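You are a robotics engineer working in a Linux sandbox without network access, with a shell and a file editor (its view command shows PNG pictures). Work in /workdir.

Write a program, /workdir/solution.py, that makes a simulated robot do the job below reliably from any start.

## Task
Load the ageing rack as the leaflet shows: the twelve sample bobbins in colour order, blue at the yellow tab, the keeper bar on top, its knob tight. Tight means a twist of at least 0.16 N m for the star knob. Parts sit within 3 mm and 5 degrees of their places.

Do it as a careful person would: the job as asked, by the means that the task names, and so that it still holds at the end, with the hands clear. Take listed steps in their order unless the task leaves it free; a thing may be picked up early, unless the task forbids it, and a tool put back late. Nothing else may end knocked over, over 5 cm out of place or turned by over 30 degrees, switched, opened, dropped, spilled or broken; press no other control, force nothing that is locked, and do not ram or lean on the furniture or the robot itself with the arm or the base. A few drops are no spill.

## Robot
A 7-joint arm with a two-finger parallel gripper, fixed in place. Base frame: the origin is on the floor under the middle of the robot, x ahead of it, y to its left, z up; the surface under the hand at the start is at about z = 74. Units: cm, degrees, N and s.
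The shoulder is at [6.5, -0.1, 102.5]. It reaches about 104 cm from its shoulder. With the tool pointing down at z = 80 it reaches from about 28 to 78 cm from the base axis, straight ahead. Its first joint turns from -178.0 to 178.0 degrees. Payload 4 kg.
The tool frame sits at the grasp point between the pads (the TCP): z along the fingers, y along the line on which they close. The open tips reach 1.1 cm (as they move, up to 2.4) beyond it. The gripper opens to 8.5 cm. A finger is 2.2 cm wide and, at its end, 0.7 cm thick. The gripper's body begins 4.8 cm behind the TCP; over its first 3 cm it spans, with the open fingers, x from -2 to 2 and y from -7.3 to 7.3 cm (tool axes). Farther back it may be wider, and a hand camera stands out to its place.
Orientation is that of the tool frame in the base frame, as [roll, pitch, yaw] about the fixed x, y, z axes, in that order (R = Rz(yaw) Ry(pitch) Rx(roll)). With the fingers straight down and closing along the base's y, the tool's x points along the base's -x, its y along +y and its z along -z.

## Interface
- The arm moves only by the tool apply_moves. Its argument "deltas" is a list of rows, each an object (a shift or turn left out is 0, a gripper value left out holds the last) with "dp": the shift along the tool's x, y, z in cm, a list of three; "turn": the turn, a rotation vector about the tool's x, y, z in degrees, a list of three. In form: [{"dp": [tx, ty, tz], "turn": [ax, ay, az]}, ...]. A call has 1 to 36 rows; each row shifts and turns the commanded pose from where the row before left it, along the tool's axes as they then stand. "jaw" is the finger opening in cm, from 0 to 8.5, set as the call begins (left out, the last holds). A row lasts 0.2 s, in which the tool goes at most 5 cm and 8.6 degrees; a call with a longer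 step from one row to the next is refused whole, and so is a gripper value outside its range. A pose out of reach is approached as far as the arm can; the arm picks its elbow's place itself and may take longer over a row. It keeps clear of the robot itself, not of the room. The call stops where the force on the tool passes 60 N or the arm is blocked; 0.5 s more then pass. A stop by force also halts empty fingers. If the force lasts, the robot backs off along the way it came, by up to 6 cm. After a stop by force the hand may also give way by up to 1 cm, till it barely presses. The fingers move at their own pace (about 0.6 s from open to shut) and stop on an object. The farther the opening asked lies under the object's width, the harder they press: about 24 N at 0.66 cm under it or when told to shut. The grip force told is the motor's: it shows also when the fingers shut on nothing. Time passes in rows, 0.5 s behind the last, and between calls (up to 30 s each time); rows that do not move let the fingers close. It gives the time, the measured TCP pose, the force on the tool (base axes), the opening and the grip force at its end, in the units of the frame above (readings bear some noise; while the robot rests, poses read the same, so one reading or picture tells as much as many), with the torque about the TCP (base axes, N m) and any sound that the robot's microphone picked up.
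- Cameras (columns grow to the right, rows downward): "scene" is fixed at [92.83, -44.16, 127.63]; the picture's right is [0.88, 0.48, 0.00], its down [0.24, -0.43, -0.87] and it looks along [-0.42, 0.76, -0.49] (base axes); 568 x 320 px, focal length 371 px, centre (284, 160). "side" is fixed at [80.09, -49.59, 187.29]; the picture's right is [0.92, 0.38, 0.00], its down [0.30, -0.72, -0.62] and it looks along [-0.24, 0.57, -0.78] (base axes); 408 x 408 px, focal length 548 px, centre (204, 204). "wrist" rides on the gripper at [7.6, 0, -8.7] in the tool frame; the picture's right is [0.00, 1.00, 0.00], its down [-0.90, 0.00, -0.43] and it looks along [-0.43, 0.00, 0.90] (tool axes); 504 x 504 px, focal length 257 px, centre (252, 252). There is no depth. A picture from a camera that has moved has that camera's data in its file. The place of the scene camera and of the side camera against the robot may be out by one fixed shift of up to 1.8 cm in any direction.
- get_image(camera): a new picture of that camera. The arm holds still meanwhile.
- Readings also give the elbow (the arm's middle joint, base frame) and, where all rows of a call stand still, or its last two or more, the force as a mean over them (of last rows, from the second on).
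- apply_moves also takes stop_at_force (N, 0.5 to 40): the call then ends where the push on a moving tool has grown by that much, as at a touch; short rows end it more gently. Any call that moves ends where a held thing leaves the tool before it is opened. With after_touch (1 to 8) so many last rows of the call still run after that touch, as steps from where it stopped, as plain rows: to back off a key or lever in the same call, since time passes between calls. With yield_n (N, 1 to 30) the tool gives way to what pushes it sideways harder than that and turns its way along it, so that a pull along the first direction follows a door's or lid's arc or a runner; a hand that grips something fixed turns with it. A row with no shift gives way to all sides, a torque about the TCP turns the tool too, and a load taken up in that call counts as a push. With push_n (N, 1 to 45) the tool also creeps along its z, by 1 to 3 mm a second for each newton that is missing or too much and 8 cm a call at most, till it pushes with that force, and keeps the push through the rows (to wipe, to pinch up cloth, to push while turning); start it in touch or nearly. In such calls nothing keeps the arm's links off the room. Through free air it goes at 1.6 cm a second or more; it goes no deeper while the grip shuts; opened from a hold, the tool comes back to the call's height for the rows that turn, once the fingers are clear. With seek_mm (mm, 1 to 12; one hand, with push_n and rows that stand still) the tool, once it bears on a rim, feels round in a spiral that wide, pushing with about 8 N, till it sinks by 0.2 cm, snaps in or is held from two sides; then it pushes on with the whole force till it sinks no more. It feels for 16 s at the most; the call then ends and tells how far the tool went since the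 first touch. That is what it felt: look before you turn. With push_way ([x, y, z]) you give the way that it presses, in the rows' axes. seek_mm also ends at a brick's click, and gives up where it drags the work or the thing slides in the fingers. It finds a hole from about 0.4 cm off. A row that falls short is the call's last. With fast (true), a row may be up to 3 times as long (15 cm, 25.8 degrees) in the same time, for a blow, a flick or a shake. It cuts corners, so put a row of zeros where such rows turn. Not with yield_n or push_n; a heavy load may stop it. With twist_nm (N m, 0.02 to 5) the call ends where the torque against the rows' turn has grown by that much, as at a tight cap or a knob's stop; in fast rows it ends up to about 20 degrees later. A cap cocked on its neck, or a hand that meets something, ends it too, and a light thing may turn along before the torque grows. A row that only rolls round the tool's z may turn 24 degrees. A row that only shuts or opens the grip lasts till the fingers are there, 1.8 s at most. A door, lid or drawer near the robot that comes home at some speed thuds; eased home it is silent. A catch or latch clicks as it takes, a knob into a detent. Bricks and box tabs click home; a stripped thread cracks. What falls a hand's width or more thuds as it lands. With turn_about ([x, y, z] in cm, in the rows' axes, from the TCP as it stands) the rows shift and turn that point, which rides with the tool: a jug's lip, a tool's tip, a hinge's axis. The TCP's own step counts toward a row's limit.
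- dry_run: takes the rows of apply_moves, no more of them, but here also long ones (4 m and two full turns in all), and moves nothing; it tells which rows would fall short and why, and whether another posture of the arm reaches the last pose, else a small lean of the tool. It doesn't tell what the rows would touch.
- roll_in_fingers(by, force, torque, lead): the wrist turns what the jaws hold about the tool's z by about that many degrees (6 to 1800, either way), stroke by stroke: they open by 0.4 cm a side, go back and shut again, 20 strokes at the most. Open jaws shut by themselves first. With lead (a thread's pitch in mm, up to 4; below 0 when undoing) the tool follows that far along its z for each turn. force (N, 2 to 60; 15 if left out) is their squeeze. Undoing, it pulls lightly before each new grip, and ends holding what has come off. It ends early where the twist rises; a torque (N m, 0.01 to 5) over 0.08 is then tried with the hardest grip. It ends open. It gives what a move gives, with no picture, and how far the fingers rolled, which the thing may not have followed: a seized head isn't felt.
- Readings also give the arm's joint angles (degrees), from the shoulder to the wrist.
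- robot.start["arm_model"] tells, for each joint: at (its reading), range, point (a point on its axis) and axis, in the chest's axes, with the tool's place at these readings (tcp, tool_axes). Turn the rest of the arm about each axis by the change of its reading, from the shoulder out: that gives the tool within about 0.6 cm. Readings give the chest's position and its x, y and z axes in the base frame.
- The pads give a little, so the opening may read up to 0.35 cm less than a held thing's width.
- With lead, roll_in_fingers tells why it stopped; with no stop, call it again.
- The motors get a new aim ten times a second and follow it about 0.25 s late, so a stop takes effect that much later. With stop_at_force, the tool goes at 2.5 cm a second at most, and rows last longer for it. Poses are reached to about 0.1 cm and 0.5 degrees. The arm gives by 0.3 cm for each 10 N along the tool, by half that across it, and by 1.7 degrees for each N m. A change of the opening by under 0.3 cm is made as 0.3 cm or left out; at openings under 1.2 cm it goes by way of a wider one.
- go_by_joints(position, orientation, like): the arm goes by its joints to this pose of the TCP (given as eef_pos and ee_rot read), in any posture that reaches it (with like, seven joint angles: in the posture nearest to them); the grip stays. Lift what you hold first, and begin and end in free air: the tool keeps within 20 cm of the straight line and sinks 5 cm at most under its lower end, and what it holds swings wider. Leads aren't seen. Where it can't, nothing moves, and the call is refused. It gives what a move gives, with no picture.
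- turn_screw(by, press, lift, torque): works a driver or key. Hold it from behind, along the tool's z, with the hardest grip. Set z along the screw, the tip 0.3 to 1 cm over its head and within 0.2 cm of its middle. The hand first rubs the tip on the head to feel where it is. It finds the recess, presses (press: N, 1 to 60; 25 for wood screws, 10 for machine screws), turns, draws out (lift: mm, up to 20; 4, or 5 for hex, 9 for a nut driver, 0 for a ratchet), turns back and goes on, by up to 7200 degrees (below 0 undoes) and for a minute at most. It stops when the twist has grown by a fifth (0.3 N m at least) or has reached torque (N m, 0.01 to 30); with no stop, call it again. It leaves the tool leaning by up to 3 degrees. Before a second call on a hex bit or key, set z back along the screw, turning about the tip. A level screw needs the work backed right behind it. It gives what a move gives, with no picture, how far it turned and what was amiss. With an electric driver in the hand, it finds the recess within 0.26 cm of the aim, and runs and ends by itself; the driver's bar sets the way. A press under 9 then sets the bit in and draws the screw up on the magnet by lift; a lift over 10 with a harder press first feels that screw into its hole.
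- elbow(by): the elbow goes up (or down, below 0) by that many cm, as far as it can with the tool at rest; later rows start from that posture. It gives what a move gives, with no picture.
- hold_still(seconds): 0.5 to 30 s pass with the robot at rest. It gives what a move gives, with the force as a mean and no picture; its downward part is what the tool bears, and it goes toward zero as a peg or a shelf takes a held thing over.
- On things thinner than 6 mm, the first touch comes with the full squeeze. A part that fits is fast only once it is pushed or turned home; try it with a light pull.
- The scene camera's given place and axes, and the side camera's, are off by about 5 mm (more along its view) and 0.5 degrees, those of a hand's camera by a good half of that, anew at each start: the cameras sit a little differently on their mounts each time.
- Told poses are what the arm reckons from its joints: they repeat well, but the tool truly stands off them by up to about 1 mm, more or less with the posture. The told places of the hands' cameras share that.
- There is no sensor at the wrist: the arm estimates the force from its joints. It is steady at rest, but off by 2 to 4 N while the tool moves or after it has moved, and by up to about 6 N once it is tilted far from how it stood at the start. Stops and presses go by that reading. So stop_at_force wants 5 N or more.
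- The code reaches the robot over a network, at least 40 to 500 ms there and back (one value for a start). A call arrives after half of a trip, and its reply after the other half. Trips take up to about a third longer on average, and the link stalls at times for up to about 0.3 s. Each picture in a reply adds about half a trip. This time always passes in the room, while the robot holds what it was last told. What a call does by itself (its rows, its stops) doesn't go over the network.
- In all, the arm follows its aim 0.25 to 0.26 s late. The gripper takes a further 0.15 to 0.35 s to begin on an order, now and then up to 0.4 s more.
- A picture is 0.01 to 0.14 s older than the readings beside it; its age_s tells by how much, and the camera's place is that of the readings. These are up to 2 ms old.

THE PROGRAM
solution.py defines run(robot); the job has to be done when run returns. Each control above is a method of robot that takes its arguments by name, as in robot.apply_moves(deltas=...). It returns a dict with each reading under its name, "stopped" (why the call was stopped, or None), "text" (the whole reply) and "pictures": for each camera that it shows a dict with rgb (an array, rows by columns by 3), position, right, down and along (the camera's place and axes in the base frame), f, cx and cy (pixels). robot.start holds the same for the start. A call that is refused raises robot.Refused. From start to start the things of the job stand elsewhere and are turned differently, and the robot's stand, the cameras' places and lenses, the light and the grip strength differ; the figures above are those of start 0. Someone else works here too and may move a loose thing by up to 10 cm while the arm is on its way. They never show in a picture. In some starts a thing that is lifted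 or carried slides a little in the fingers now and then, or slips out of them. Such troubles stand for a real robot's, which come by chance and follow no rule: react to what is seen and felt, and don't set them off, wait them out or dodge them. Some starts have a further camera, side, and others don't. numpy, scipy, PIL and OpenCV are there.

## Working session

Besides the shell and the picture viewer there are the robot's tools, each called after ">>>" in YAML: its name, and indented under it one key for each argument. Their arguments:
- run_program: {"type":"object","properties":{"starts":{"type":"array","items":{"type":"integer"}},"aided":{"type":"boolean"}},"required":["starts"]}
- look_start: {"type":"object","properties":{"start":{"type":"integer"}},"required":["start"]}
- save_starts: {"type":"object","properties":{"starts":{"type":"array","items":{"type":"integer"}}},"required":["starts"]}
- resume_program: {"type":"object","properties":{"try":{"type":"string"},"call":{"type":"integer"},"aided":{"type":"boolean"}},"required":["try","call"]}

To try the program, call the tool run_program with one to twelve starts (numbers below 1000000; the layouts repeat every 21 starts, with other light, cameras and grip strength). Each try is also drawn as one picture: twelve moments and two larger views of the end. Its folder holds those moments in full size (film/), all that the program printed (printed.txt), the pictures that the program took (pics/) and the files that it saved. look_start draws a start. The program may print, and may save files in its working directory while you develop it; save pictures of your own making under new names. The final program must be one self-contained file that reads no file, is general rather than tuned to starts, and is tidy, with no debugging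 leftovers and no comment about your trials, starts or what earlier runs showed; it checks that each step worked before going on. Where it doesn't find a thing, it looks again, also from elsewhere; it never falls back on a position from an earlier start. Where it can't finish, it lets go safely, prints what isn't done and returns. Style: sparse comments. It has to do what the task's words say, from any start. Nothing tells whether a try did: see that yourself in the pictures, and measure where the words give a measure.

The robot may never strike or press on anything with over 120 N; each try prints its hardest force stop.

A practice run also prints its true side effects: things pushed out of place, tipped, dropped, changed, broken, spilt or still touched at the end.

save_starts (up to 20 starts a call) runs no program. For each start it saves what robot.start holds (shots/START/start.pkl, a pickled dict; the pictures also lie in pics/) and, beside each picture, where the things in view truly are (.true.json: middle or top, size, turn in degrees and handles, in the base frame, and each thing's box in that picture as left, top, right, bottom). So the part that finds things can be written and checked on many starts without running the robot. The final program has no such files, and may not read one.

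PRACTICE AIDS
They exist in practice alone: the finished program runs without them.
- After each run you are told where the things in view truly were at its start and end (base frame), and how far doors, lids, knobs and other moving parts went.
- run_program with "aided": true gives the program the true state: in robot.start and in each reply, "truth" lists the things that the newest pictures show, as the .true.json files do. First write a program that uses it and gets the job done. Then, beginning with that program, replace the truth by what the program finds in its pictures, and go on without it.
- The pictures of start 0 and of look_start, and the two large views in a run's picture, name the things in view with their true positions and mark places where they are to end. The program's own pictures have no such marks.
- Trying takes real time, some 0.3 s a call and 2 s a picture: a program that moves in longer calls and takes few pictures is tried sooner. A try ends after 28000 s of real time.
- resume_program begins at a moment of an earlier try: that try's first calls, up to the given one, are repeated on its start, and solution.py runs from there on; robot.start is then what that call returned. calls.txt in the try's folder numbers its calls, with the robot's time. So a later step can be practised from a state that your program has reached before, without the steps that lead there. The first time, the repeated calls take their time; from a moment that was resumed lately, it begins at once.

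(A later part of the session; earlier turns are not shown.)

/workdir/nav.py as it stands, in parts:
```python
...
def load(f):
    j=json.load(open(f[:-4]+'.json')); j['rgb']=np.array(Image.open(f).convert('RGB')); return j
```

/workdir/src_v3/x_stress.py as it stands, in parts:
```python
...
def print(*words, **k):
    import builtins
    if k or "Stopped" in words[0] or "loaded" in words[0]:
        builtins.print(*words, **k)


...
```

```bash
cd /workdir && ls runs/026_start7; sed -n 596,700p runs/026_start7/trace.txt | cut -c1-260
```

```text
calls.txt
film
film.png
pics
printed.txt
solution.py
trace.txt
  . 640.2 [57.26 29.88 85.69] hl [-45.  25.   0.] err [0.02 0.05 0.12] [ 0.   0.3 -0.2] q [ 65  54  45  76 -13  57 -74] F [1.5, -2.5, -2.2] w 5.24 0.1 {}
seated? grey [-0.01  0.05 -0.06] 0.84
grasp white ((0.68, 1.86), array([15., 25., -0.])) (np.float64(1.1), (6.6000000000000005, True)) {(25, np.float64(1.1)): 1.0, (25, np.float64(1.6)): 0.4, (15, np.float64(1.1)): 0.7, (15, np.float64(1.6)): 0.1, (35, np.float64(1.1)): 1.7, (35, np.float64(1.6)):
travel (0.47, 3.4, 5.0, None)
  . 643.9 [26.4  46.75 85.31] hl [15. 25. -0.] err [0.01 0.09 0.12] [-0.1 -0.1 -0.1] q [104  38  36 106   2  30 -63] F [1.8, -0.5, -0.8] w 6.65 0.0 {'jaw': 6.6000000000000005}
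  bobbin purple -9.0 [8.] 0.05
  bobbin white -9.0 [8.] 0.05
  . 645.4 [26.44 46.7  80.69] hl [15. 25.  0.] err [0.06 0.07 0.08] [-0.1 -0.2 -0.4] q [102  43  34 108   0  23 -64] F [2.3, -1.4, -0.2] w 6.65 0.0 {}
  bobbin purple -9.0 [8.] 0.04
  bobbin white -9.0 [8.] 0.06
  . 648.1 [26.32 46.72 76.73] hl [15. 25.  0.] err [-0.    0.06  0.07] [-0.2  0.  -0.3] q [100  47  31 109  -1  18 -64] F [2.2, 0.0, -0.8] w 6.65 0.2 {'stop_at_force': 8}
  . 650.1 [26.32 46.72 76.73] hl [15. 25.  0.] err [-0.    0.07  0.1 ] [-0.2  0.  -0.3] q [100  47  31 109  -1  18 -64] F [2.2, 0.2, -0.8] w 4.35 19.2 {'jaw': 0.0}
seat ((1.05, 0.36), array([-15.,  25.,  -0.]))
travel (0.4, 1.51, 7.9, None)
  . 652.3 [26.32 46.72 86.74] hl [15. 25.  0.] err [0.06 0.08 0.14] [-0.2  0.  -0.3] q [104  36  36 105   3  32 -62] F [2.2, -0.9, -3.2] w 4.35 19.3 {}
  . 655.2 [53.79 30.38 86.74] hl [-9. 25. -0.] err [-0.01  0.08  0.02] [0.1 0.1 0.1] q [ 64  39  34  98  -5  31 -45] F [1.9, -0.7, -1.0] w 4.35 19.8 {}
DROP at [53.8 30.4 86.7] 11 16
  . 656.5 [61.28 25.92 86.74] hl [-15.  25.  -0.] err [ 0.08  0.07 -0.01] [-0.1  0.4 -0.3] q [ 53  44  32  88  -7  36 -42] F [2.0, -1.2, -1.8] w 5.36 0.2 {'jaw': 5.35}
  . 658.0 [61.28 25.92 86.74] hl [-15.  25.  -0.] err [-0.    0.07 -0.02] [-0.2  0.4 -0.2] q [ 54  44  33  89  -7  36 -42] F [2.8, -1.0, -1.8] w 1.48 0.2 {'jaw': 1.5}
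RETRY white it slipped out of the fingers
travel (0.66, 6.01, 5.0, None)
  . 661.0 [28.59 34.18 89.57] hl [45. 17. -0.] err [-0.    0.14  0.08] [-0.   0.1 -0.3] q [ 67  16   9 123   4  25 -17] F [1.2, -0.6, -1.8] w 8.52 0.0 {'jaw': 8.5}
travel (0.83, 11.01, 5.0, None)
  . 663.0 [39.19 30.64 89.57] hl [45. 17. -0.] err [ 0.02  0.12 -0.02] [-0.   0.1 -0.3] q [ 44  20   2 116  -4  27   6] F [-0.1, -0.8, -2.1] w 8.52 0.1 {'jaw': 8.5}
travel (0.8, 11.17, 5.0, None)
  . 665.1 [42.73 20.03 89.57] hl [45. 17. -0.] err [-0.05  0.12  0.07] [-0.   0.1 -0.3] q [ 21  17  -4 121 -10  26  29] F [2.5, 0.8, -1.3] w 8.52 0.1 {'jaw': 8.5}
travel (0.81, 9.87, 5.0, None)
  . 667.1 [54.4  17.56 89.01] hl [45. 25. -0.] err [-0.07  0.06 -0.03] [ 0.2  0.2 -0.2] q [  3  27 -12 111 -21  23  50] F [-0.1, 0.1, -1.5] w 8.52 0.0 {'jaw': 8.5}
INSPECT [0.02 0.03 0.01] -0.05 27
travel (0.72, 10.46, 5.0, None)
  . 672.2 [45.26 21.22 91.57] hl [45. 17. -0.] err [-0.02  0.08  0.03] [ 0.1 -0.1 -0.3] q [ 23  18  -2 115 -10  32  28] F [0.7, -0.8, -2.7] w 8.52 0.1 {'jaw': 8.5}
travel (0.79, 12.15, 5.0, None)
  . 674.7 [57.64 10.97 91.01] hl [45. 25. -0.] err [-0.09  0.05  0.03] [0.1 0.2 0. ] q [ -6  28 -11 105 -22  31  59] F [1.0, -0.8, -2.2] w 8.52 0.1 {'jaw': 8.5}
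travel (0.79, 10.51, 5.0, None)
  . 677.3 [65.42 20.16 91.01] hl [45. 25. -0.] err [-0.05  0.08 -0.08] [0.1 0.2 0. ] q [ 10  37  -3  86 -19  37  46] F [-0.1, 0.4, -1.1] w 8.52 0.1 {'jaw': 8.5}
travel (0.79, 9.5, 5.0, None)
  . 679.6 [55.53 30.07 91.01] hl [45. 25. -0.] err [-0.08  0.1  -0.04] [0.1 0.2 0. ] q [ 27  30   0  99 -16  28  31] F [2.4, -0.1, -1.5] w 8.52 0.0 {'jaw': 8.5}
  bobbin yellow -9.0 [8.] 0.03
  bobbin pink -9.0 [6.3] 0.03
  bobbin black -9.0 [8.] 0.04
search white 1.02 [59.1 26.7 79.4] [ 0.29 -0.84  0.45]
  -> [11.87  2.59  4.28] 63.2
travel (0.86, 9.41, 5.0, None)
  . 694.1 [32.83 28.52 91.57] hl [45. 17. -0.] err [-0.02  0.14  0.06] [ 0.1  0.1 -0.3] q [ 54  11   8 125  -2  27   0] F [2.3, -1.0, -0.1] w 8.52 0.0 {'jaw': 8.5}
travel (0.83, 14.36, 5.0, None)
  . 696.5 [44.14 17.2  91.57] hl [45. 17. -0.] err [-0.06  0.11 -0.02] [ 0.1  0.1 -0.3] q [ 26  15   9 119 -19  32  42] F [-0.9, 0.1, -2.8] w 8.52 0.0 {'jaw': 8.5}
travel (0.83, 9.43, 5.0, None)
  . 698.9 [52.99 27.46 91.01] hl [45. 25. -0.] err [-0.07  0.18 -0.02] [-0.   0.4 -0.1] q [ 29  26   4 106 -23  26  38] F [2.1, -0.4, -2.0] w 8.52 0.1 {'jaw': 8.5}
travel (0.81, 9.54, 5.0, None)
  . 701.1 [42.03 36.3  91.57] hl [45. 17. -0.] err [0.01 0.12 0.  ] [-0.1 -0.1 -0.3] q [ 56  25  15 104 -11  35  10] F [1.0, -1.5, -0.8] w 8.52 0.0 {'jaw': 8.5}
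  bobbin purple -9.0 [5.5] 0.06
  bobbin pink -9.0 [6.] 0.01
search white 1.06 [59.3 26.5 79. ] [ 0.34 -0.77  0.54]
  -> [12.15  2.57  3.86] 57.3
travel (0.82, 10.64, 5.0, None)
  . 715.3 [43.24 21.74 91.57] hl [45. 17. -0.] err [-0.04  0.16 -0.01] [-0.   0.  -0.3] q [ 37  16  13 118 -18  31  34] F [1.6, 0.9, -2.8] w 8.52 0.1 {'jaw': 8.5}
travel (0.79, 12.14, 5.0, None)
  . 717.8 [55.62 11.49 91.01] hl [45. 25.  0.] err [-0.1   0.08 -0.04] [0.1 0.2 0. ] q [  5  25   3 109 -35  32  70] F [2.4, -1.7, -2.9] w 8.52 0.0 {'jaw': 8.5}
travel (0.79, 9.82, 5.0, None)
  . 720.4 [63.4  20.68 91.01] hl [45. 25.  0.] err [-0.07  0.11 -0.04] [0.1 0.2 0. ] q [ 19  34   9  91 -31  37  54] F [-0.1, 0.0, -2.8] w 8.52 0.1 {'jaw': 8.5}
travel (0.8, 9.36, 5.0, None)
  . 722.6 [53.51 30.58 91.01] hl [45. 25. -0.] err [-0.06  0.13  0.01] [0.1 0.2 0. ] q [ 37  28  11 102 -27  28  39] F [1.4, -0.8, -2.2] w 8.52 0.1 {'jaw': 8.5}
  bobbin yellow -9.0 [8.] 0.01
  bobbin pink -9.0 [6.7] 0.02
  bobbin black -9.0 [8.] 0.01
search white 1.21 [59.1 26.5 79.2] [ 0.3  -0.75  0.59]
  -> [11.97  2.42  4.12] 53.8
  truth [11.9  2.4  4.4] 57
grasp white ((9.1, -0.36), array([-72.,   0.,  -5.])) (np.float64(1.1), (6.6000000000000005, False)) {}
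travel (0.67, 6.46, 5.0, None)
  . 738.5 [59.82 26.76 88.8 ] hl [-72.   0.  -5.] err [-0.05  0.08 -0.07] [-0.1  0.2 -0.2] q [ 46  57  50  58 -40  86 -76] F [1.4, -1.1, -0.4] w 6.65 0.1 {'jaw': 6.6000000000000005}
  . 739.6 [59.53 26.56 84.38] hl [-71.   0.  -5.] err [-0.08  0.1  -0.04] [-0.2  0.5 -0.3] q [ 46  59  49  62 -41  80 -75] F [1.0, -0.3, 0.5] w 6.65 0.1 {}
  . 741.9 [59.24 26.44 80.37] hl [-71.   0.  -4.] err [-0.11  0.13 -0.06] [-0.3  0.2 -0.1] q [ 47  62  49  66 -43  75 -72] F [0.0, -0.7, -0.1] w 6.65 0.1 {'stop_at_force': 8}
  . 743.9 [59.24 26.44 80.37] hl [-71.   0.  -4.] err [-0.24  0.08  0.13] [ 0.2 -0.6  0.2] q [ 48  61  49  68 -43  73 -72] F [-5.3, -2.8, 2.5] w 5.24 18.5 {'jaw': 0.0}
  . 746.2 [59.24 26.44 80.37] hl [-71.   0.  -4.] err [-0.31  0.13  0.23] [ 0.5 -1.1  0.5] q [ 48  60  48  68 -43  72 -71] F [0.6, -0.6, -0.7] w 6.6 0.1 {'jaw': 6.6000000000000005}
  . 747.5 [59.71 26.6  86.35] hl [-71.   0.  -4.] err [-0.04  0.06 -0.04] [-0.   0.1 -0.3] q [ 46  58  49  61 -40  81 -75] F [1.2, 0.2, -2.8] w 6.6 0.0 {}
RETRY white the fingers missed it
travel (0.55, 5.05, 5.0, None)
  . 751.9 [28.59 34.18 89.57] hl [45. 17. -0.] err [-0.03  0.28  0.02] [-0.1 -0.1 -0.4] q [ 84  17  29 124 -11  25  -3] F [3.3, -0.3, -2.8] w 8.48 0.2 {'jaw': 8.5}
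travel (0.83, 11.0, 5.0, None)
  . 753.9 [39.19 30.64 89.57] hl [45. 17. -0.] err [ 0.02  0.13 -0.04] [-0.   0.3 -0.3] q [ 59  21  22 117 -20  28  22] F [1.1, 0.2, -1.5] w 8.48 0.0 {'jaw': 8.5}
travel (0.8, 11.17, 5.0, None)
  . 755.9 [42.73 20.03 89.57] hl [45. 17. -0.] err [-0.07  0.18 -0.03] [-0.1  0.2 -0.3] q [ 38  17  18 122 -25  28  43] F [1.2, 0.2, -1.5] w 8.48 0.2 {'jaw': 8.5}
travel (0.81, 9.86, 5.0, None)
  . 757.9 [54.4  17.56 89.01] hl [45. 25. -0.] err [-0.07  0.14 -0.03] [-0.   0.  -0.2] q [ 19  26   9 111 -41  27  68] F [0.0, 0.9, -2.0] w 8.48 0.0 {'jaw': 8.5}
INSPECT [0.2  0.08 0.  ] 0.44 22
travel (0.74, 10.49, 5.0, None)
  . 763.2 [43.04 21.64 91.57] hl [45. 17. -0.] err [-0.07  0.14 -0.04] [ 0.1 -0.1 -0.4] q [ 42  16  20 119 -22  32  38] F [0.9, 0.6, -0.6] w 8.48 0.1 {'jaw': 8.5}
travel (0.79, 12.14, 5.0, None)
  . 765.6 [55.5  11.49 91.01] hl [45. 25.  0.] err [-0.12  0.16 -0.04] [ 0.3  0.1 -0.1] q [ 12  25  13 109 -42  35  76] F [1.0, 0.6, -2.6] w 8.48 0.1 {'jaw': 8.5}
travel (0.79, 9.72, 5.0, None)
  . 768.2 [63.21 20.73 91.01] hl [45. 25. -0.] err [-0.09  0.12 -0.11] [ 0.2  0.1 -0.1] q [ 23  35  15  92 -37  39  59] F [1.1, -1.3, 0.7] w 8.48 0.0 {'jaw': 8.5}
travel (0.8, 9.34, 5.0, None)
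  . 770.4 [53.24 30.56 91.01] hl [45. 25.  0.] err [-0.08  0.2  -0.05] [ 0.2  0.1 -0.1] q [ 42  29  19 103 -35  30  46] F [2.1, -1.1, -2.6] w 8.48 0.1 {'jaw': 8.5}
  bobbin yellow -9.0 [8.] 0.03
  bobbin pink -9.0 [6.7] 0.03
  bobbin black -9.0 [8.] 0.05
search white 1.25 [59.3 26.6 79.2] [ 0.33 -0.73  0.6 ]
  -> [11.99  2.37  4.08] 52.9
  truth [11.9  2.3  4.4] 57
grasp white ((7.13, -0.07), array([-45.,  19.,  41.])) (np.float64(0.79), (6.6000000000000005, False)) {}
travel (0.68, 3.48, 5.0, None)
  . 790.4 [56.03 21.78 86.69] hl [-45.  19.  41.] err [-0.14  0.12 -0.07] [ 0.2  0.1 -0.1] q [ -1  37 -34 127 -34 -31 -20] F [1.7, -0.3, -3.0] w 6.6 0.2 {'jaw': 6.6000000000000005}
  . 791.7 [57.53 24.06 83.2 ] hl [-45.  20.  41.] err [-0.1   0.16 -0.13] [ 0.3  0.2 -0.2] q [  3  44 -33 124 -34 -35 -20] F [2.8, 0.5, -2.1] w 6.6 0.0 {}
  . 793.9 [58.71 26.16 80.11] hl [-45.  20.  41.] err [-0.11  0.15 -0.07] [-0.1  0.3 -0.3] q [  7  50 -31 120 -34 -38 -20] F [0.8, -0.7, -2.4] w 6.6 0.1 {'stop_at_force': 8}
```

```bash
cd /workdir && python - <<'E'
import pickle,glob,numpy as np
f=sorted(glob.glob('shots/*/start.pkl'))[0]
s=pickle.load(open(f,'rb'))
np.set_printoptions(precision=3,suppress=True)
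for k,v in s['arm_model'].items(): print(k,np.array(v))
print(s['text'])
E
cat src/x_stress.py; cat mkr.py; cat callat.py
```

```text
at [ 76.67   6.73  -1.67  92.2    0.18  81.09 101.68]
range [[-175.  175.]
 [-126.  126.]
 [-175.  175.]
 [   2.  145.]
 [-175.  175.]
 [-117.  117.]
 [-175.  175.]]
point [[  6.     0.   -12.84]
 [  6.52  -0.12   0.  ]
 [  7.71   2.13  20.89]
 [  7.66   4.65  41.79]
 [ 11.19  24.95  38.56]
 [ 13.28  35.2   36.91]
 [ 13.26  35.2   20.17]]
axis [[ 0.     0.     1.   ]
 [-0.973  0.231  0.   ]
 [-0.027 -0.114 -0.993]
 [-0.979  0.202  0.003]
 [-0.199 -0.968  0.155]
 [-0.979  0.202  0.   ]
 [ 0.     0.     1.   ]]
slides [False False False False False False False]
tcp [13.25 35.2   5.96]
tool_axes [[-1.    -0.001  0.   ]
 [-0.001  1.    -0.   ]
 [-0.    -0.    -1.   ]]
clock: 0.0
eef_pos: [13.25, 35.19, 108.44]
ee_rot: [180.0, 0.0, -180.0]
contact_force: [0.0, 0.0, 0.0]
moment: [0.0, 0.01, 0.0]
gripper_width: 8.5
grip_force: 0.0
joint angles: [76.7, 6.7, -1.7, 92.2, 0.2, 81.1, 101.7]
elbow: [7.69, 4.71, 144.3]
chest position: [0.0, -0.0, 102.47]
chest axes: [[1.0, 0.0, 0.0], [0.0, 1.0, 0.0], [0.0, 0.0, 1.0]]


DROPS = dict.fromkeys(ORDER, 1) | {"keeper bar": 2, "knob": 2}
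SEED = 0
STRESS_OPTS


class StressArm(Arm):
    drop = False

    def follow(self, poses, step=4.0, **options):
        rows = self.rows(poses, step)
        if self.drop and len(poses) > 2:
            self.drop = False
            k = int(self.rng.uniform(0.15, 0.85) * len(rows))
            if k and not self.run(rows[:k]):
                return False
            note("DROP at", self.p.round(1), k, len(rows))
            self.run((rows[k:] + [{"dp": [0.0] * 3, "turn": [0.0] * 3}] * 3)[:3], jaw=min(self.width + 1.0, 8.5))
            self.grip(1.5)
            return False
        return self.run(rows, **options)


class StressJob(Job):
    def __init__(self, robot):
        super().__init__(robot)
        self.arm = StressArm(robot)
        self.arm.rng = np.random.default_rng(SEED + int(1000 * abs(sum(robot.start["joint angles"]))))
        self.dropped = []

    def carry_to_rack(self, part, height):
        if self.dropped.count(part) < DROPS.get(part.name, 0):
            self.dropped.append(part)
            self.arm.drop = True
        super().carry_to_rack(part, height)

    def search(self, part):
        try:
            super().search(part)
        finally:
            for t in self.robot.get_image(camera="scene")["truth"]:
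                if part.name in t["name"]:
                    note("  truth", ((np.array(t["centre"]) - self.origin) @ yawed(self.yaw)).round(1), t["tilt"])


def print(*words, **k):
    import builtins
    if k or "Stopped" in words[0] or "loaded" in words[0]:
        builtins.print(*words, **k)


def run(robot):
    StressJob(robot).work()
"""python mkr.py RUN N_DONE 'opts': harness that resumes with the first N parts done."""
import sys,re,ast,os
run,n=sys.argv[1],int(sys.argv[2]); opts=sys.argv[3] if len(sys.argv)>3 else 'DROPS = {}'
L=open(run+'/trace.txt').read().split('\n')
l=[l for l in L if l.startswith('rack')][1]; b=[[float(x) for x in t.split()] for t in re.findall(r'\[(.*?)\]',l)]
found=ast.literal_eval(next(l for l in L if l.startswith('found'))[6:])
src=open('src/x_stress.py').read().replace('STRESS_OPTS',opts).replace('StressJob(robot).work()','ResumeJob(robot).work()')
src+=f'''

class ResumeJob(StressJob):
    def survey(self):
        self.mount = np.array({b[1]})
        self.place_rack(np.array({b[0]}), {float(l.split(']')[1].split()[0])})
        for k, (part, (_, c)) in enumerate(zip(self.parts, {found})):
            part.see(self.at(*c), yawed(self.yaw))
            if k < 12: self.homes.append(part.centre)
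            if k == 12:
                self.fixtures += [box(at_height(part.centre + part.axes[:, 0] * x, self.table), part.axes, halves) for x, halves in
                                  ((-7.5, [0.8, 3.3, BAR_REST]), (0, [7.5, 0.9, 0.5]), (7.5, [0.8, 3.3, BAR_REST]))]
            if k < {n}: part.see(part.seat, yawed(self.yaw)); part.done = True
            if k == {n}: part.known, part.failures, part.centre = False, 1, self.arm.p
        self.arm.shift(UP * 12, jaw=8.5)
        wide = [v for x in np.arange(-42, 43, 14) for v in self.view_from(self.at(x, -8, 39), self.yaw + 90, 30)]
        self.fixtures += [wedge(*card) for card in find_cards(wide, self.origin, self.yaw)]
        note("rack", self.origin.round(2), round(self.yaw, 2), self.mount.round(2), 99)
        note("rack", self.origin.round(2), round(self.yaw, 2), self.mount.round(2), 99)
        note("found", {found})
'''
open('v/xs.py','w').write(src); os.system('sh mk.sh v/xs.py && python -m py_compile solution.py')
"""Call number of the last move at or before a trace line."""
import sys
run=sys.argv[1]; L=open(run+'/trace.txt').read().split('\n'); C=[l.split() for l in open(run+'/calls.txt')]
for ln in sys.argv[2:]:
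    t=float(next(l for l in L[int(ln)-1::-1] if l.startswith('  .')).split()[1])
    print(ln,t,[c[:3] for c in C if len(c)>2 and c[1].replace('.','').isdigit() and abs(float(c[1])-t)<0.11])
```

```bash
cd /workdir && sed -n 700,790p runs/026_start7/trace.txt | cut -c1-330; grep -n -i -A2 "refus" runs/026_start7/calls.txt | head -20; grep -n go_by_joints runs/026_start7/calls.txt | head -5 | cut -c1-400
```

```text
  . 793.9 [58.71 26.16 80.11] hl [-45.  20.  41.] err [-0.11  0.15 -0.07] [-0.1  0.3 -0.3] q [  7  50 -31 120 -34 -38 -20] F [0.8, -0.7, -2.4] w 6.6 0.1 {'stop_at_force': 8}
  . 795.7 [58.71 26.16 80.11] hl [-45.  20.  41.] err [ 0.22 -0.11  0.2 ] [-0.1 -0.3 -0.4] q [  6  50 -31 120 -33 -38 -20] F [3.2, -4.6, 1.1] w 4.35 19.9 {'jaw': 0.0}
RETRY white it has to be set down first
SET DOWN white
UNTANGLE [  6.  50. -31. 120. -33. -38. -20.]
  . 799.6 [58.71 26.16 97.91] hl [-45.  20.  41.] err [-0.02  0.18 -0.11] [ 0.1 -0.  -0.3] q [ 21  21 -10 114 -98  -8  34] F [2.8, -0.1, -2.6] w 4.35 19.2 {}
  . 803.1 [ 41.84  17.8  111.91] hl [-45.  20.  41.] err [-0.11  0.19 -0.1 ] [ 0.1  0.1 -0.3] q [  24  -16   -5  123 -174  -29  109] F [1.5, 0.0, -4.5] w 4.35 19.2 {}
travel (0.15, 4.77, 3.0, None)
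  . 809.6 [65.04 -3.36 82.82] hl [87. 60.  0.] err [-6.54  5.96  7.94] [-27.6  10.6 -36.2] q [ -48   91 -118  103  -93  -86  176] F [0.9, -0.8, -2.4] w 4.32 18.6 {} out of reach, approached as far as the arm can: row 24 (row 24: joint 7 at its end (1 is at the shoulder); short by 0.7 cm and 2.0 degrees)
RETRY white the arm was held up
SET DOWN white
UNTANGLE [ -48.   91. -118.  103.  -93.  -86.  176.]
  . 811.5 [58.5   2.6  97.91] hl [50. 31.  0.] err [-0.06  0.08  0.  ] [-0.1  0.1  0.1] q [ -46   85 -124   97  -98  -92  176] F [2.9, 0.4, -3.5] w 4.32 19.3 {}
  . 813.8 [ 45.96   1.98 111.91] hl [50. 31.  0.] err [0.01 0.06 0.04] [-0.1  0.2 -0. ] q [ -54   69 -139   99 -118 -100  166] F [0.7, -0.9, -3.2] w 4.32 19.3 {}
travel (0.15, 4.71, 3.0, None)
  . 815.7 [65.04 -3.36 81.97] hl [87. 60. -0.] err [-13.99   4.09  21.73] [-27.1   8.  -26.5] q [ -40   90 -150   99 -101 -117  175] F [-0.4, -0.7, -0.4] w 4.32 18.7 {} out of reach, approached as far as the arm can: row 4 (row 4: joint 6, 7 at its end (1 is at the shoulder); short by 2.1 cm and 2.0 degrees)
RETRY white the arm was held up
SET DOWN white
UNTANGLE [ -40.   90. -150.   99. -101. -117.  175.]
  . 817.0 [ 51.05   0.73 103.7 ] hl [60. 32.  0.] err [ 0.   -0.02  0.05] [ 0.1 -0.   0. ] q [ -40   90 -150   99 -101 -117  175] F [-0.3, -0.7, -0.3] w 4.32 18.5 {}
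  . 818.5 [ 46.01   0.65 111.91] hl [60. 32.  0.] err [ 0.09 -0.07  0.11] [ 0.1 -0.  -0.1] q [ -51   75 -144   95 -117 -107  175] F [0.1, -0.5, -2.6] w 4.32 18.2 {}
travel (0.15, 4.71, 3.0, None)
  . 819.9 [65.04 -3.36 81.97] hl [87. 60. -0.] err [-16.86   3.56  26.63] [-27.   7. -24.] q [ -42   84 -152   96 -108 -118  175] F [0.4, -0.1, -1.2] w 4.32 18.6 {} out of reach, approached as far as the arm can: row 2 (row 2: joint 6, 7 at its end (1 is at the shoulder); short by 1.9 cm and 2.0 degrees)
RETRY white the arm was held up
SET DOWN white
UNTANGLE [ -42.   84. -152.   96. -108. -118.  175.]
  . 821.1 [ 48.18   0.2  108.6 ] hl [63. 32. -0.] err [ 0.    0.   -0.01] [0.  0.1 0.1] q [ -42   84 -152   96 -108 -118  175] F [0.3, -0.1, -1.3] w 4.32 19.0 {}
  . 822.2 [ 46.01   0.19 111.91] hl [63. 32. -0.] err [-0.01  0.02  0.  ] [-0.1  0.1  0.1] q [ -46   78 -150   94 -115 -114  175] F [1.4, 0.1, -3.0] w 4.32 18.8 {}
travel (0.15, 4.71, 3.0, None)
  . 823.3 [65.04 -3.36 81.97] hl [87. 60. -0.] err [-18.11   3.53  28.26] [-27.    6.8 -23. ] q [ -43   82 -153   95 -111 -118  175] F [0.0, -0.2, -2.5] w 4.32 18.7 {} out of reach, approached as far as the arm can: row 1 (row 1: joint 6, 7 at its end (1 is at the shoulder); short by 1.0 cm and 1.0 degrees)
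RETRY white the arm was held up
SET DOWN white
UNTANGLE [ -43.   82. -153.   95. -111. -118.  175.]
  . 824.7 [ 46.93   0.17 110.23] hl [64. 32. -0.] err [-0.01 -0.01  0.  ] [0.1 0.  0.1] q [ -43   82 -153   95 -111 -118  175] F [0.0, -0.3, -2.5] w 4.32 18.8 {}
  . 825.6 [ 46.01   0.17 111.91] hl [64. 32. -0.] err [ 0.05 -0.03 -0.03] [0.1 0.  0.1] q [ -44   79 -152   94 -114 -116  175] F [-0.1, -0.2, -3.7] w 4.32 19.0 {}
travel (0.15, 4.71, 3.0, None)
  . 826.7 [65.04 -3.36 81.97] hl [87. 60. -0.] err [-18.64   3.46  29.08] [-26.9   6.7 -22.4] q [ -43   80 -153   94 -112 -117  175] F [-0.9, 0.2, -2.5] w 4.32 19.1 {} out of reach, approached as far as the arm can: row 1 (row 1: joint 6, 7 at its end (1 is at the shoulder); short by 2.0 cm and 2.0 degrees)
RETRY white the arm was held up
SET DOWN white
UNTANGLE [ -43.   80. -153.   94. -112. -117.  175.]
  . 828.1 [4.6400e+01 1.0000e-01 1.1105e+02] hl [65. 33.  0.] err [0.   0.   0.02] [0. 0. 0.] q [ -43   80 -153   94 -112 -117  175] F [-0.9, 0.2, -2.4] w 4.32 18.9 {}
  . 829.0 [4.6010e+01 1.0000e-01 1.1191e+02] hl [65. 33.  0.] err [0.05 0.   0.02] [0. 0. 0.] q [ -43   79 -153   94 -113 -118  175] F [-0.5, 0.3, -3.2] w 4.32 18.6 {}
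travel (0.15, 4.71, 3.0, None)
  . 830.1 [65.04 -3.36 81.97] hl [87. 60. -0.] err [-18.54   3.57  29.12] [-26.3   6.9 -22.3] q [ -43   81 -153   94 -112 -117  175] F [0.2, 0.5, -3.0] w 4.32 19.1 {} out of reach, approached as far as the arm can: row 1 (row 1: joint 6, 7 at its end (1 is at the shoulder); short by 2.0 cm and 2.0 degrees)
RETRY white the arm was held up
SET DOWN white
UNTANGLE [ -43.   81. -153.   94. -112. -117.  175.]
  . 831.5 [ 46.5    0.21 111.09] hl [64. 33.  0.] err [-0.01  0.    0.01] [-0.1 -0.   0. ] q [ -43   81 -153   94 -112 -117  175] F [0.2, 0.5, -3.1] w 4.32 18.6 {}
  . 832.4 [ 46.01   0.21 111.91] hl [64. 33.  0.] err [-0.08 -0.05 -0.04] [-0.1 -0.  -0.1] q [ -44   80 -153   94 -114 -117  175] F [2.3, 0.0, -4.4] w 4.32 19.1 {}
travel (0.15, 4.71, 3.0, None)
  . 833.5 [65.04 -3.36 81.97] hl [87. 60. -0.] err [-18.68   3.59  29.08] [-26.4   6.7 -21.8] q [ -43   81 -153   94 -112 -118  176] F [1.5, -0.5, -2.2] w 4.32 18.5 {} out of reach, approached as far as the arm can: row 1 (row 1: joint 6, 7 at its end (1 is at the shoulder); short by 2.0 cm and 2.0 degrees)
RETRY white the arm was held up
SET DOWN white
UNTANGLE [ -43.   81. -153.   94. -112. -118.  176.]
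  . 834.8 [ 46.36   0.23 111.05] hl [65. 33.  0.] err [ 0.01  0.01 -0.02] [0. 0. 0.] q [ -43   81 -153   94 -112 -117  176] F [1.5, -0.4, -2.3] w 4.32 19.4 {}
  . 835.6 [ 46.01   0.23 111.91] hl [65. 33.  0.] err [-0.03  0.   -0.02] [0. 0. 0.] q [ -43   80 -154   94 -113 -118  175] F [1.0, 0.1, -2.1] w 4.32 18.4 {}
travel (0.15, 4.71, 3.0, None)
  . 836.8 [65.04 -3.36 81.97] hl [87. 60. -0.] err [-18.71   3.66  29.08] [-26.2   6.3 -22. ] q [ -43   81 -153   95 -112 -117  176] F [2.3, 0.1, -0.4] w 4.32 18.9 {} out of reach, approached as far as the arm can: row 1 (row 1: joint 6, 7 at its end (1 is at the shoulder); short by 2.0 cm and 2.0 degrees)
RETRY white the arm was held up
SET DOWN white
UNTANGLE [ -43.   81. -153.   95. -112. -117.  176.]
  . 838.1 [ 46.33   0.3  111.05] hl [65. 33. -0.] err [ 0.01 -0.01  0.  ] [0.  0.1 0.1] q [ -43   81 -153   95 -112 -117  176] F [2.7, 0.5, -0.7] w 4.32 18.9 {}
  . 839.0 [ 46.01   0.3  111.91] hl [65. 33. -0.] err [ 0.04 -0.03  0.02] [0.  0.1 0.1] q [ -43   80 -154   94 -113 -117  175] F [2.2, 0.7, -3.6] w 4.32 19.3 {}
travel (0.15, 4.71, 3.0, None)
  . 840.2 [65.04 -3.36 81.97] hl [87. 60. -0.] err [-18.78   3.69  29.47] [-26.2   6.5 -22. ] q [ -43   80 -153   94 -113 -117  176] F [1.0, 0.7, -2.5] w 4.32 18.9 {} out of reach, approached as far as the arm can: row 1 (row 1: joint 6, 7 at its end (1 is at the shoulder); short by 2.5 cm and 2.0 degrees)
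RETRY white the arm was held up
SET DOWN white
UNTANGLE [ -43.   80. -153.   94. -113. -117.  176.]
  . 841.5 [ 46.26   0.33 111.44] hl [65. 33.  0.] err [-0.01  0.    0.02] [-0.  -0.1  0. ] q [ -43   80 -153   94 -113 -117  176] F [1.1, 0.8, -2.5] w 4.32 18.8 {}
  . 842.4 [ 46.01   0.33 111.91] hl [65. 33.  0.] err [ 0.   -0.05  0.01] [0. 0. 0.] q [ -44   80 -153   94 -113 -117  175] F [1.3, 0.1, -3.1] w 4.32 18.8 {}
travel (0.15, 4.71, 3.0, None)
  . 843.5 [65.04 -3.36 81.97] hl [87. 60. -0.] err [-18.84   3.76  29.42] [-26.2   6.4 -22. ] q [ -43   80 -154   94 -112 -118  175] F [0.1, -0.2, -2.1] w 4.32 18.6 {} out of reach, approached as far as the arm can: row 1 (row 1: joint 6, 7 at its end (1 is at the shoulder); short by 2.4 cm and 2.0 degrees)
RETRY white the arm was held up
SET DOWN white
UNTANGLE [ -43.   80. -154.   94. -112. -118.  175.]
  . 844.7 [ 46.2    0.4  111.39] hl [65. 33. -0.] err [ 0.   -0.02  0.  ] [0. 0. 0.] q [ -43   80 -154   94 -112 -118  175] F [0.1, -0.1, -2.1] w 4.32 18.7 {}
  . 845.7 [ 46.01   0.4  111.91] hl [65. 33. -0.] err [-0.01 -0.03  0.03] [0. 0. 0.] q [ -43   80 -154   94 -113 -118  175] F [0.7, 0.0, -3.4] w 4.32 19.1 {}
travel (0.15, 4.71, 3.0, None)
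  . 847.0 [65.04 -3.36 81.97] hl [87. 60. -0.] err [-18.81   3.75  29.51] [-26.2   6.3 -21.5] q [ -43   80 -154   94 -113 -118  176] F [-0.5, -0.4, -2.7] w 4.32 19.3 {} out of reach, approached as far as the arm can: row 1 (row 1: joint 6, 7 at its end (1 is at the shoulder); short by 2.5 cm and 2.0 degrees)
  . 854.7 [46.23  0.39 75.9 ] hl [66. 33. -0.] err [-0.14  0.2  18.8 ] [ 0.   0.  -0.5] q [ -43  104 -151  115 -102 -117  176] F [0.5, -0.6, -0.4] w 4.32 18.8 {'stop_at_force': 7} out of reach, approached as far as the arm can: row 18 (row 18: joint 6, 7 at its end (1 is at the shoulder); short by 1.0 cm and 0.0 degrees)
  . 856.0 [46.09  0.59 94.7 ] hl [65. 33.  0.] err [0.01 0.   0.01] [0. 0. 0.] q [ -43  103 -151  115 -102 -117  176] F [0.4, -0.5, 0.0] w 5.24 0.0 {'jaw': 5.25} heard: thud, thud, thud
  . 857.0 [46.09  0.59 97.91] hl [65. 33.  0.] err [ 0.   -0.01  0.  ] [-0.1  0.   0. ] q [ -45   98 -149  112 -105 -114  175] F [0.7, -0.3, -3.2] w 5.24 0.1 {}
2:2 6.9 s go_by_joints
```

```bash
cd /workdir && python callat.py runs/026_start7 706 701 && cat > solution.py <<'E'
import numpy as np
from scipy.spatial.transform import Rotation
def attitude(head, lean, roll=0.0):
    return Rotation.from_euler("ZYX", [head, -lean, 180 + roll], degrees=True).as_matrix()
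def run(robot):
    s = robot.start
    print(s["joint angles"], s["eef_pos"], s.keys())
    az = 27
    for p in ([41.84, 17.8, 112], [41.84, 17.8, 104], [41.84, 17.8, 120], [50, 22, 112]):
        try:
            r = robot.go_by_joints(position=p, like=[az, 10, 0, 90, 0, 55, 0], orientation=Rotation.from_matrix(attitude(az, 25)).as_euler("xyz", degrees=True).tolist())
            print(p, r["text"])
            break
        except robot.Refused as e:
            print(p, "REFUSED", e)
E
```

```text
706 803.1 [['461', '803.1', 's']]
701 795.7 [['459', '795.7', 's']]
```

>>> resume_program:
  try: "026_start7"
  call: 461
  aided: true

```text
start 7: the program ran to its end; ended at 804 s after 4 calls; force stops 0; side effects: ar white is still touched; picture: runs/027_start7/film.png
truly, at the start (base frame, cm): blue sample bobbin middle [66.2, 14.5, 75.8], turned 168.0 degrees; orange sample bobbin middle [39.1, 62.4, 75.8], turned -152.0 degrees; green sample bobbin middle [79.1, 8.5, 75.8], turned 118.0 degrees; brown sample bobbin middle [25.7, 61.6, 75.8], turned 113.0 degrees; grey sample bobbin middle [65.0, -2.6, 75.8], turned 165.0 degrees; white sample bobbin middle [26.3, 46.7, 75.8], turned -39.0 degrees; red sample bobbin middle [32.5, 67.0, 75.8], turned 175.0 degrees; black sample bobbin middle [69.8, 6.5, 75.8], turned 149.0 degrees; yellow sample bobbin middle [76.9, 17.6, 75.8], turned -86.0 degrees; purple sample bobbin middle [35.5, 54.0, 75.8], turned 36.0 degrees; pink sample bobbin middle [59.5, 9.7, 75.8], turned -16.0 degrees; teal sample bobbin middle [9.5, 50.1, 75.8], turned 159.0 degrees; keeper bar middle [36.2, 24.7, 75.6], turned -46.0 degrees; star knob middle [55.8, 2.1, 75.0], turned -167.0 degrees
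truly, at the end (base frame, cm): blue sample bobbin middle [41.3, 45.9, 77.0], turned 108.0 degrees; orange sample bobbin middle [45.3, 41.9, 77.0], turned -149.0 degrees; green sample bobbin middle [49.3, 38.0, 77.0], turned 116.0 degrees; brown sample bobbin middle [53.3, 34.1, 77.0], turned 88.0 degrees; grey sample bobbin middle [57.3, 30.2, 77.0], turned 156.0 degrees; white sample bobbin middle [42.2, 18.5, 111.0], turned -90.0 degrees; red sample bobbin middle [32.5, 67.0, 75.8], turned 175.0 degrees; black sample bobbin middle [69.8, 6.5, 75.8], turned 149.0 degrees; yellow sample bobbin middle [76.9, 17.6, 75.8], turned -86.0 degrees; purple sample bobbin middle [36.0, 53.9, 75.8], turned 32.0 degrees; pink sample bobbin middle [59.5, 9.7, 75.8], turned -16.0 degrees; teal sample bobbin middle [9.5, 50.1, 75.8], turned 159.0 degrees; keeper bar middle [36.2, 24.7, 75.6], turned -46.0 degrees; star knob middle [55.8, 2.1, 75.0], turned -167.0 degrees; ageing rack middle [48.1, 34.2, 77.2], turned -45.0 degrees
[23.7, -16.1, -5.0, 122.6, -174.2, -29.3, 108.8] [41.74, 17.97, 111.81] dict_keys(['stopped', 'text', 'clock', 'eef_pos', 'ee_rot', 'contact_force', 'moment', 'gripper_width', 'grip_force', 'joint angles', 'elbow', "joints allow a turn about the tool's z of", 'chest position', 'chest axes', 'truth', 'pictures', 'arm_model'])
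[41.84, 17.8, 112] REFUSED it found no way there; nothing moved
[41.84, 17.8, 104] REFUSED it found no way there; nothing moved
[41.84, 17.8, 120] REFUSED it found no way there; nothing moved
[50, 22, 112] REFUSED it found no way there; nothing moved
```

```bash
cd /workdir && python callat.py runs/026_start7 787 && cat > solution.py <<'E'
import numpy as np
from scipy.spatial.transform import Rotation
def turn(v): return Rotation.from_rotvec(v, degrees=True).as_matrix()
def run(robot):
    s = robot.start
    m = s["arm_model"]
    def fk(q):
        p, axes = np.array(m["tcp"], float), np.array(m["tool_axes"], float).T
        for angle, point, axis in list(zip(np.subtract(q, m["at"]), m["point"], m["axis"]))[::-1]:
            R = turn(np.multiply(axis, angle))
            p, axes = point + R @ (p - point), R @ axes
        return p + s["chest position"], axes
    q0 = np.array(s["joint angles"])
    print(m["at"], fk(q0), s["eef_pos"], Rotation.from_euler("xyz", s["ee_rot"], degrees=True).as_matrix())
    q1 = np.array([27, 0, 0, 95, 0, 55, 0.])
    n = int(np.ceil(abs(q1 - q0).max() / 30))
    for k in range(1, n + 1):
        q = q0 + (q1 - q0) * k / n
        p, axes = fk(q)
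        try:
            r = robot.go_by_joints(position=p.tolist(), like=q.tolist(), orientation=Rotation.from_matrix(axes).as_euler("xyz", degrees=True).tolist())
            print(q.round(), p.round(1), r["joint angles"], r["eef_pos"], r["clock"], r["gripper_width"])
        except robot.Refused as e:
            print(q.round(), p.round(1), "REFUSED", e)
E
```

```text
787 857.0 [['495', '857.0', 's']]
```

>>> resume_program:
  try: "026_start7"
  call: 461
  aided: true

```text
start 7: the program ran to its end; ended at 817 s after 6 calls; force stops 0; side effects: none; picture: runs/028_start7/film.png
truly, at the start (base frame, cm): blue sample bobbin middle [66.2, 14.5, 75.8], turned 168.0 degrees; orange sample bobbin middle [39.1, 62.4, 75.8], turned -152.0 degrees; green sample bobbin middle [79.1, 8.5, 75.8], turned 118.0 degrees; brown sample bobbin middle [25.7, 61.6, 75.8], turned 113.0 degrees; grey sample bobbin middle [65.0, -2.6, 75.8], turned 165.0 degrees; white sample bobbin middle [26.3, 46.7, 75.8], turned -39.0 degrees; red sample bobbin middle [32.5, 67.0, 75.8], turned 175.0 degrees; black sample bobbin middle [69.8, 6.5, 75.8], turned 149.0 degrees; yellow sample bobbin middle [76.9, 17.6, 75.8], turned -86.0 degrees; purple sample bobbin middle [35.5, 54.0, 75.8], turned 36.0 degrees; pink sample bobbin middle [59.5, 9.7, 75.8], turned -16.0 degrees; teal sample bobbin middle [9.5, 50.1, 75.8], turned 159.0 degrees; keeper bar middle [36.2, 24.7, 75.6], turned -46.0 degrees; star knob middle [55.8, 2.1, 75.0], turned -167.0 degrees
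truly, at the end (base frame, cm): blue sample bobbin middle [41.3, 45.9, 77.0], turned 108.0 degrees; orange sample bobbin middle [45.3, 41.9, 77.0], turned -149.0 degrees; green sample bobbin middle [49.3, 38.0, 77.0], turned 116.0 degrees; brown sample bobbin middle [53.3, 34.1, 77.0], turned 88.0 degrees; grey sample bobbin middle [57.3, 30.2, 77.0], turned 156.0 degrees; white sample bobbin middle [31.5, 50.3, 76.3], turned -29.0 degrees; red sample bobbin middle [32.5, 67.0, 75.8], turned 175.0 degrees; black sample bobbin middle [69.8, 6.5, 75.8], turned 149.0 degrees; yellow sample bobbin middle [76.9, 17.6, 75.8], turned -86.0 degrees; purple sample bobbin middle [36.0, 53.9, 75.8], turned 32.0 degrees; pink sample bobbin middle [59.5, 9.7, 75.8], turned -16.0 degrees; teal sample bobbin middle [9.5, 50.1, 75.8], turned 159.0 degrees; keeper bar middle [36.1, 24.7, 75.6], turned -46.0 degrees; star knob middle [55.8, 2.1, 75.0], turned -167.0 degrees; ageing rack middle [48.1, 34.2, 77.2], turned -45.0 degrees
[74.99, 18.96, -4.86, 82.04, 1.61, 79.04, 100.1] (array([ 41.73891724,  18.00693179, 111.82808618]), array([[ 0.6589219 , -0.38805322,  0.64438883],
       [-0.67272541, -0.6872824 ,  0.27401376],
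       [ 0.33654502, -0.61405044, -0.71391859]])) [41.74, 17.97, 111.81] [[ 0.65871243 -0.38899143  0.64403696]
 [-0.67265498 -0.68797025  0.2724559 ]
 [ 0.33709526 -0.61268476 -0.71483157]]
[  24.  -13.   -4.  118. -145.  -15.   91.] [ 50.1  18.9 121.6] [27.5, -13.4, -1.7, 118.1, -142.1, -15.6, 87.7] [50.14, 18.98, 121.54] 805.6 4.35
[  25.  -11.   -3.  113. -116.   -1.   73.] [ 52.8  24.7 129.9] [25.6, -10.7, -2.9, 113.2, -117.0, -1.8, 73.4] [52.79, 24.77, 129.86] 808.1 4.35
[ 25.  -8.  -2. 109. -87.  13.  54.] [ 50.9  31.8 132.3] [25.2, -8.0, -2.7, 109.0, -89.0, 12.6, 56.0] [50.9, 31.82, 132.24] 810.2 4.35
[ 26.  -5.  -2. 104. -58.  27.  36.] [ 47.6  35.3 128. ] [22.3, -5.3, -4.7, 104.4, -59.7, 27.3, 37.8] [47.6, 35.3, 127.91] 812.6 4.35
[ 26.  -3.  -1. 100. -29.  41.  18.] [ 46.1  31.9 120.3] [19.2, -2.3, -7.5, 99.3, -30.1, 41.4, 19.2] [46.2, 31.95, 120.27] 815.0 4.35
[27.  0.  0. 95. -0. 55.  0.] [ 47.6  21.4 115. ] [18.3, -1.1, -8.4, 97.0, -14.8, 48.3, 9.4] [46.57, 27.21, 116.92] 816.8 0.0
```

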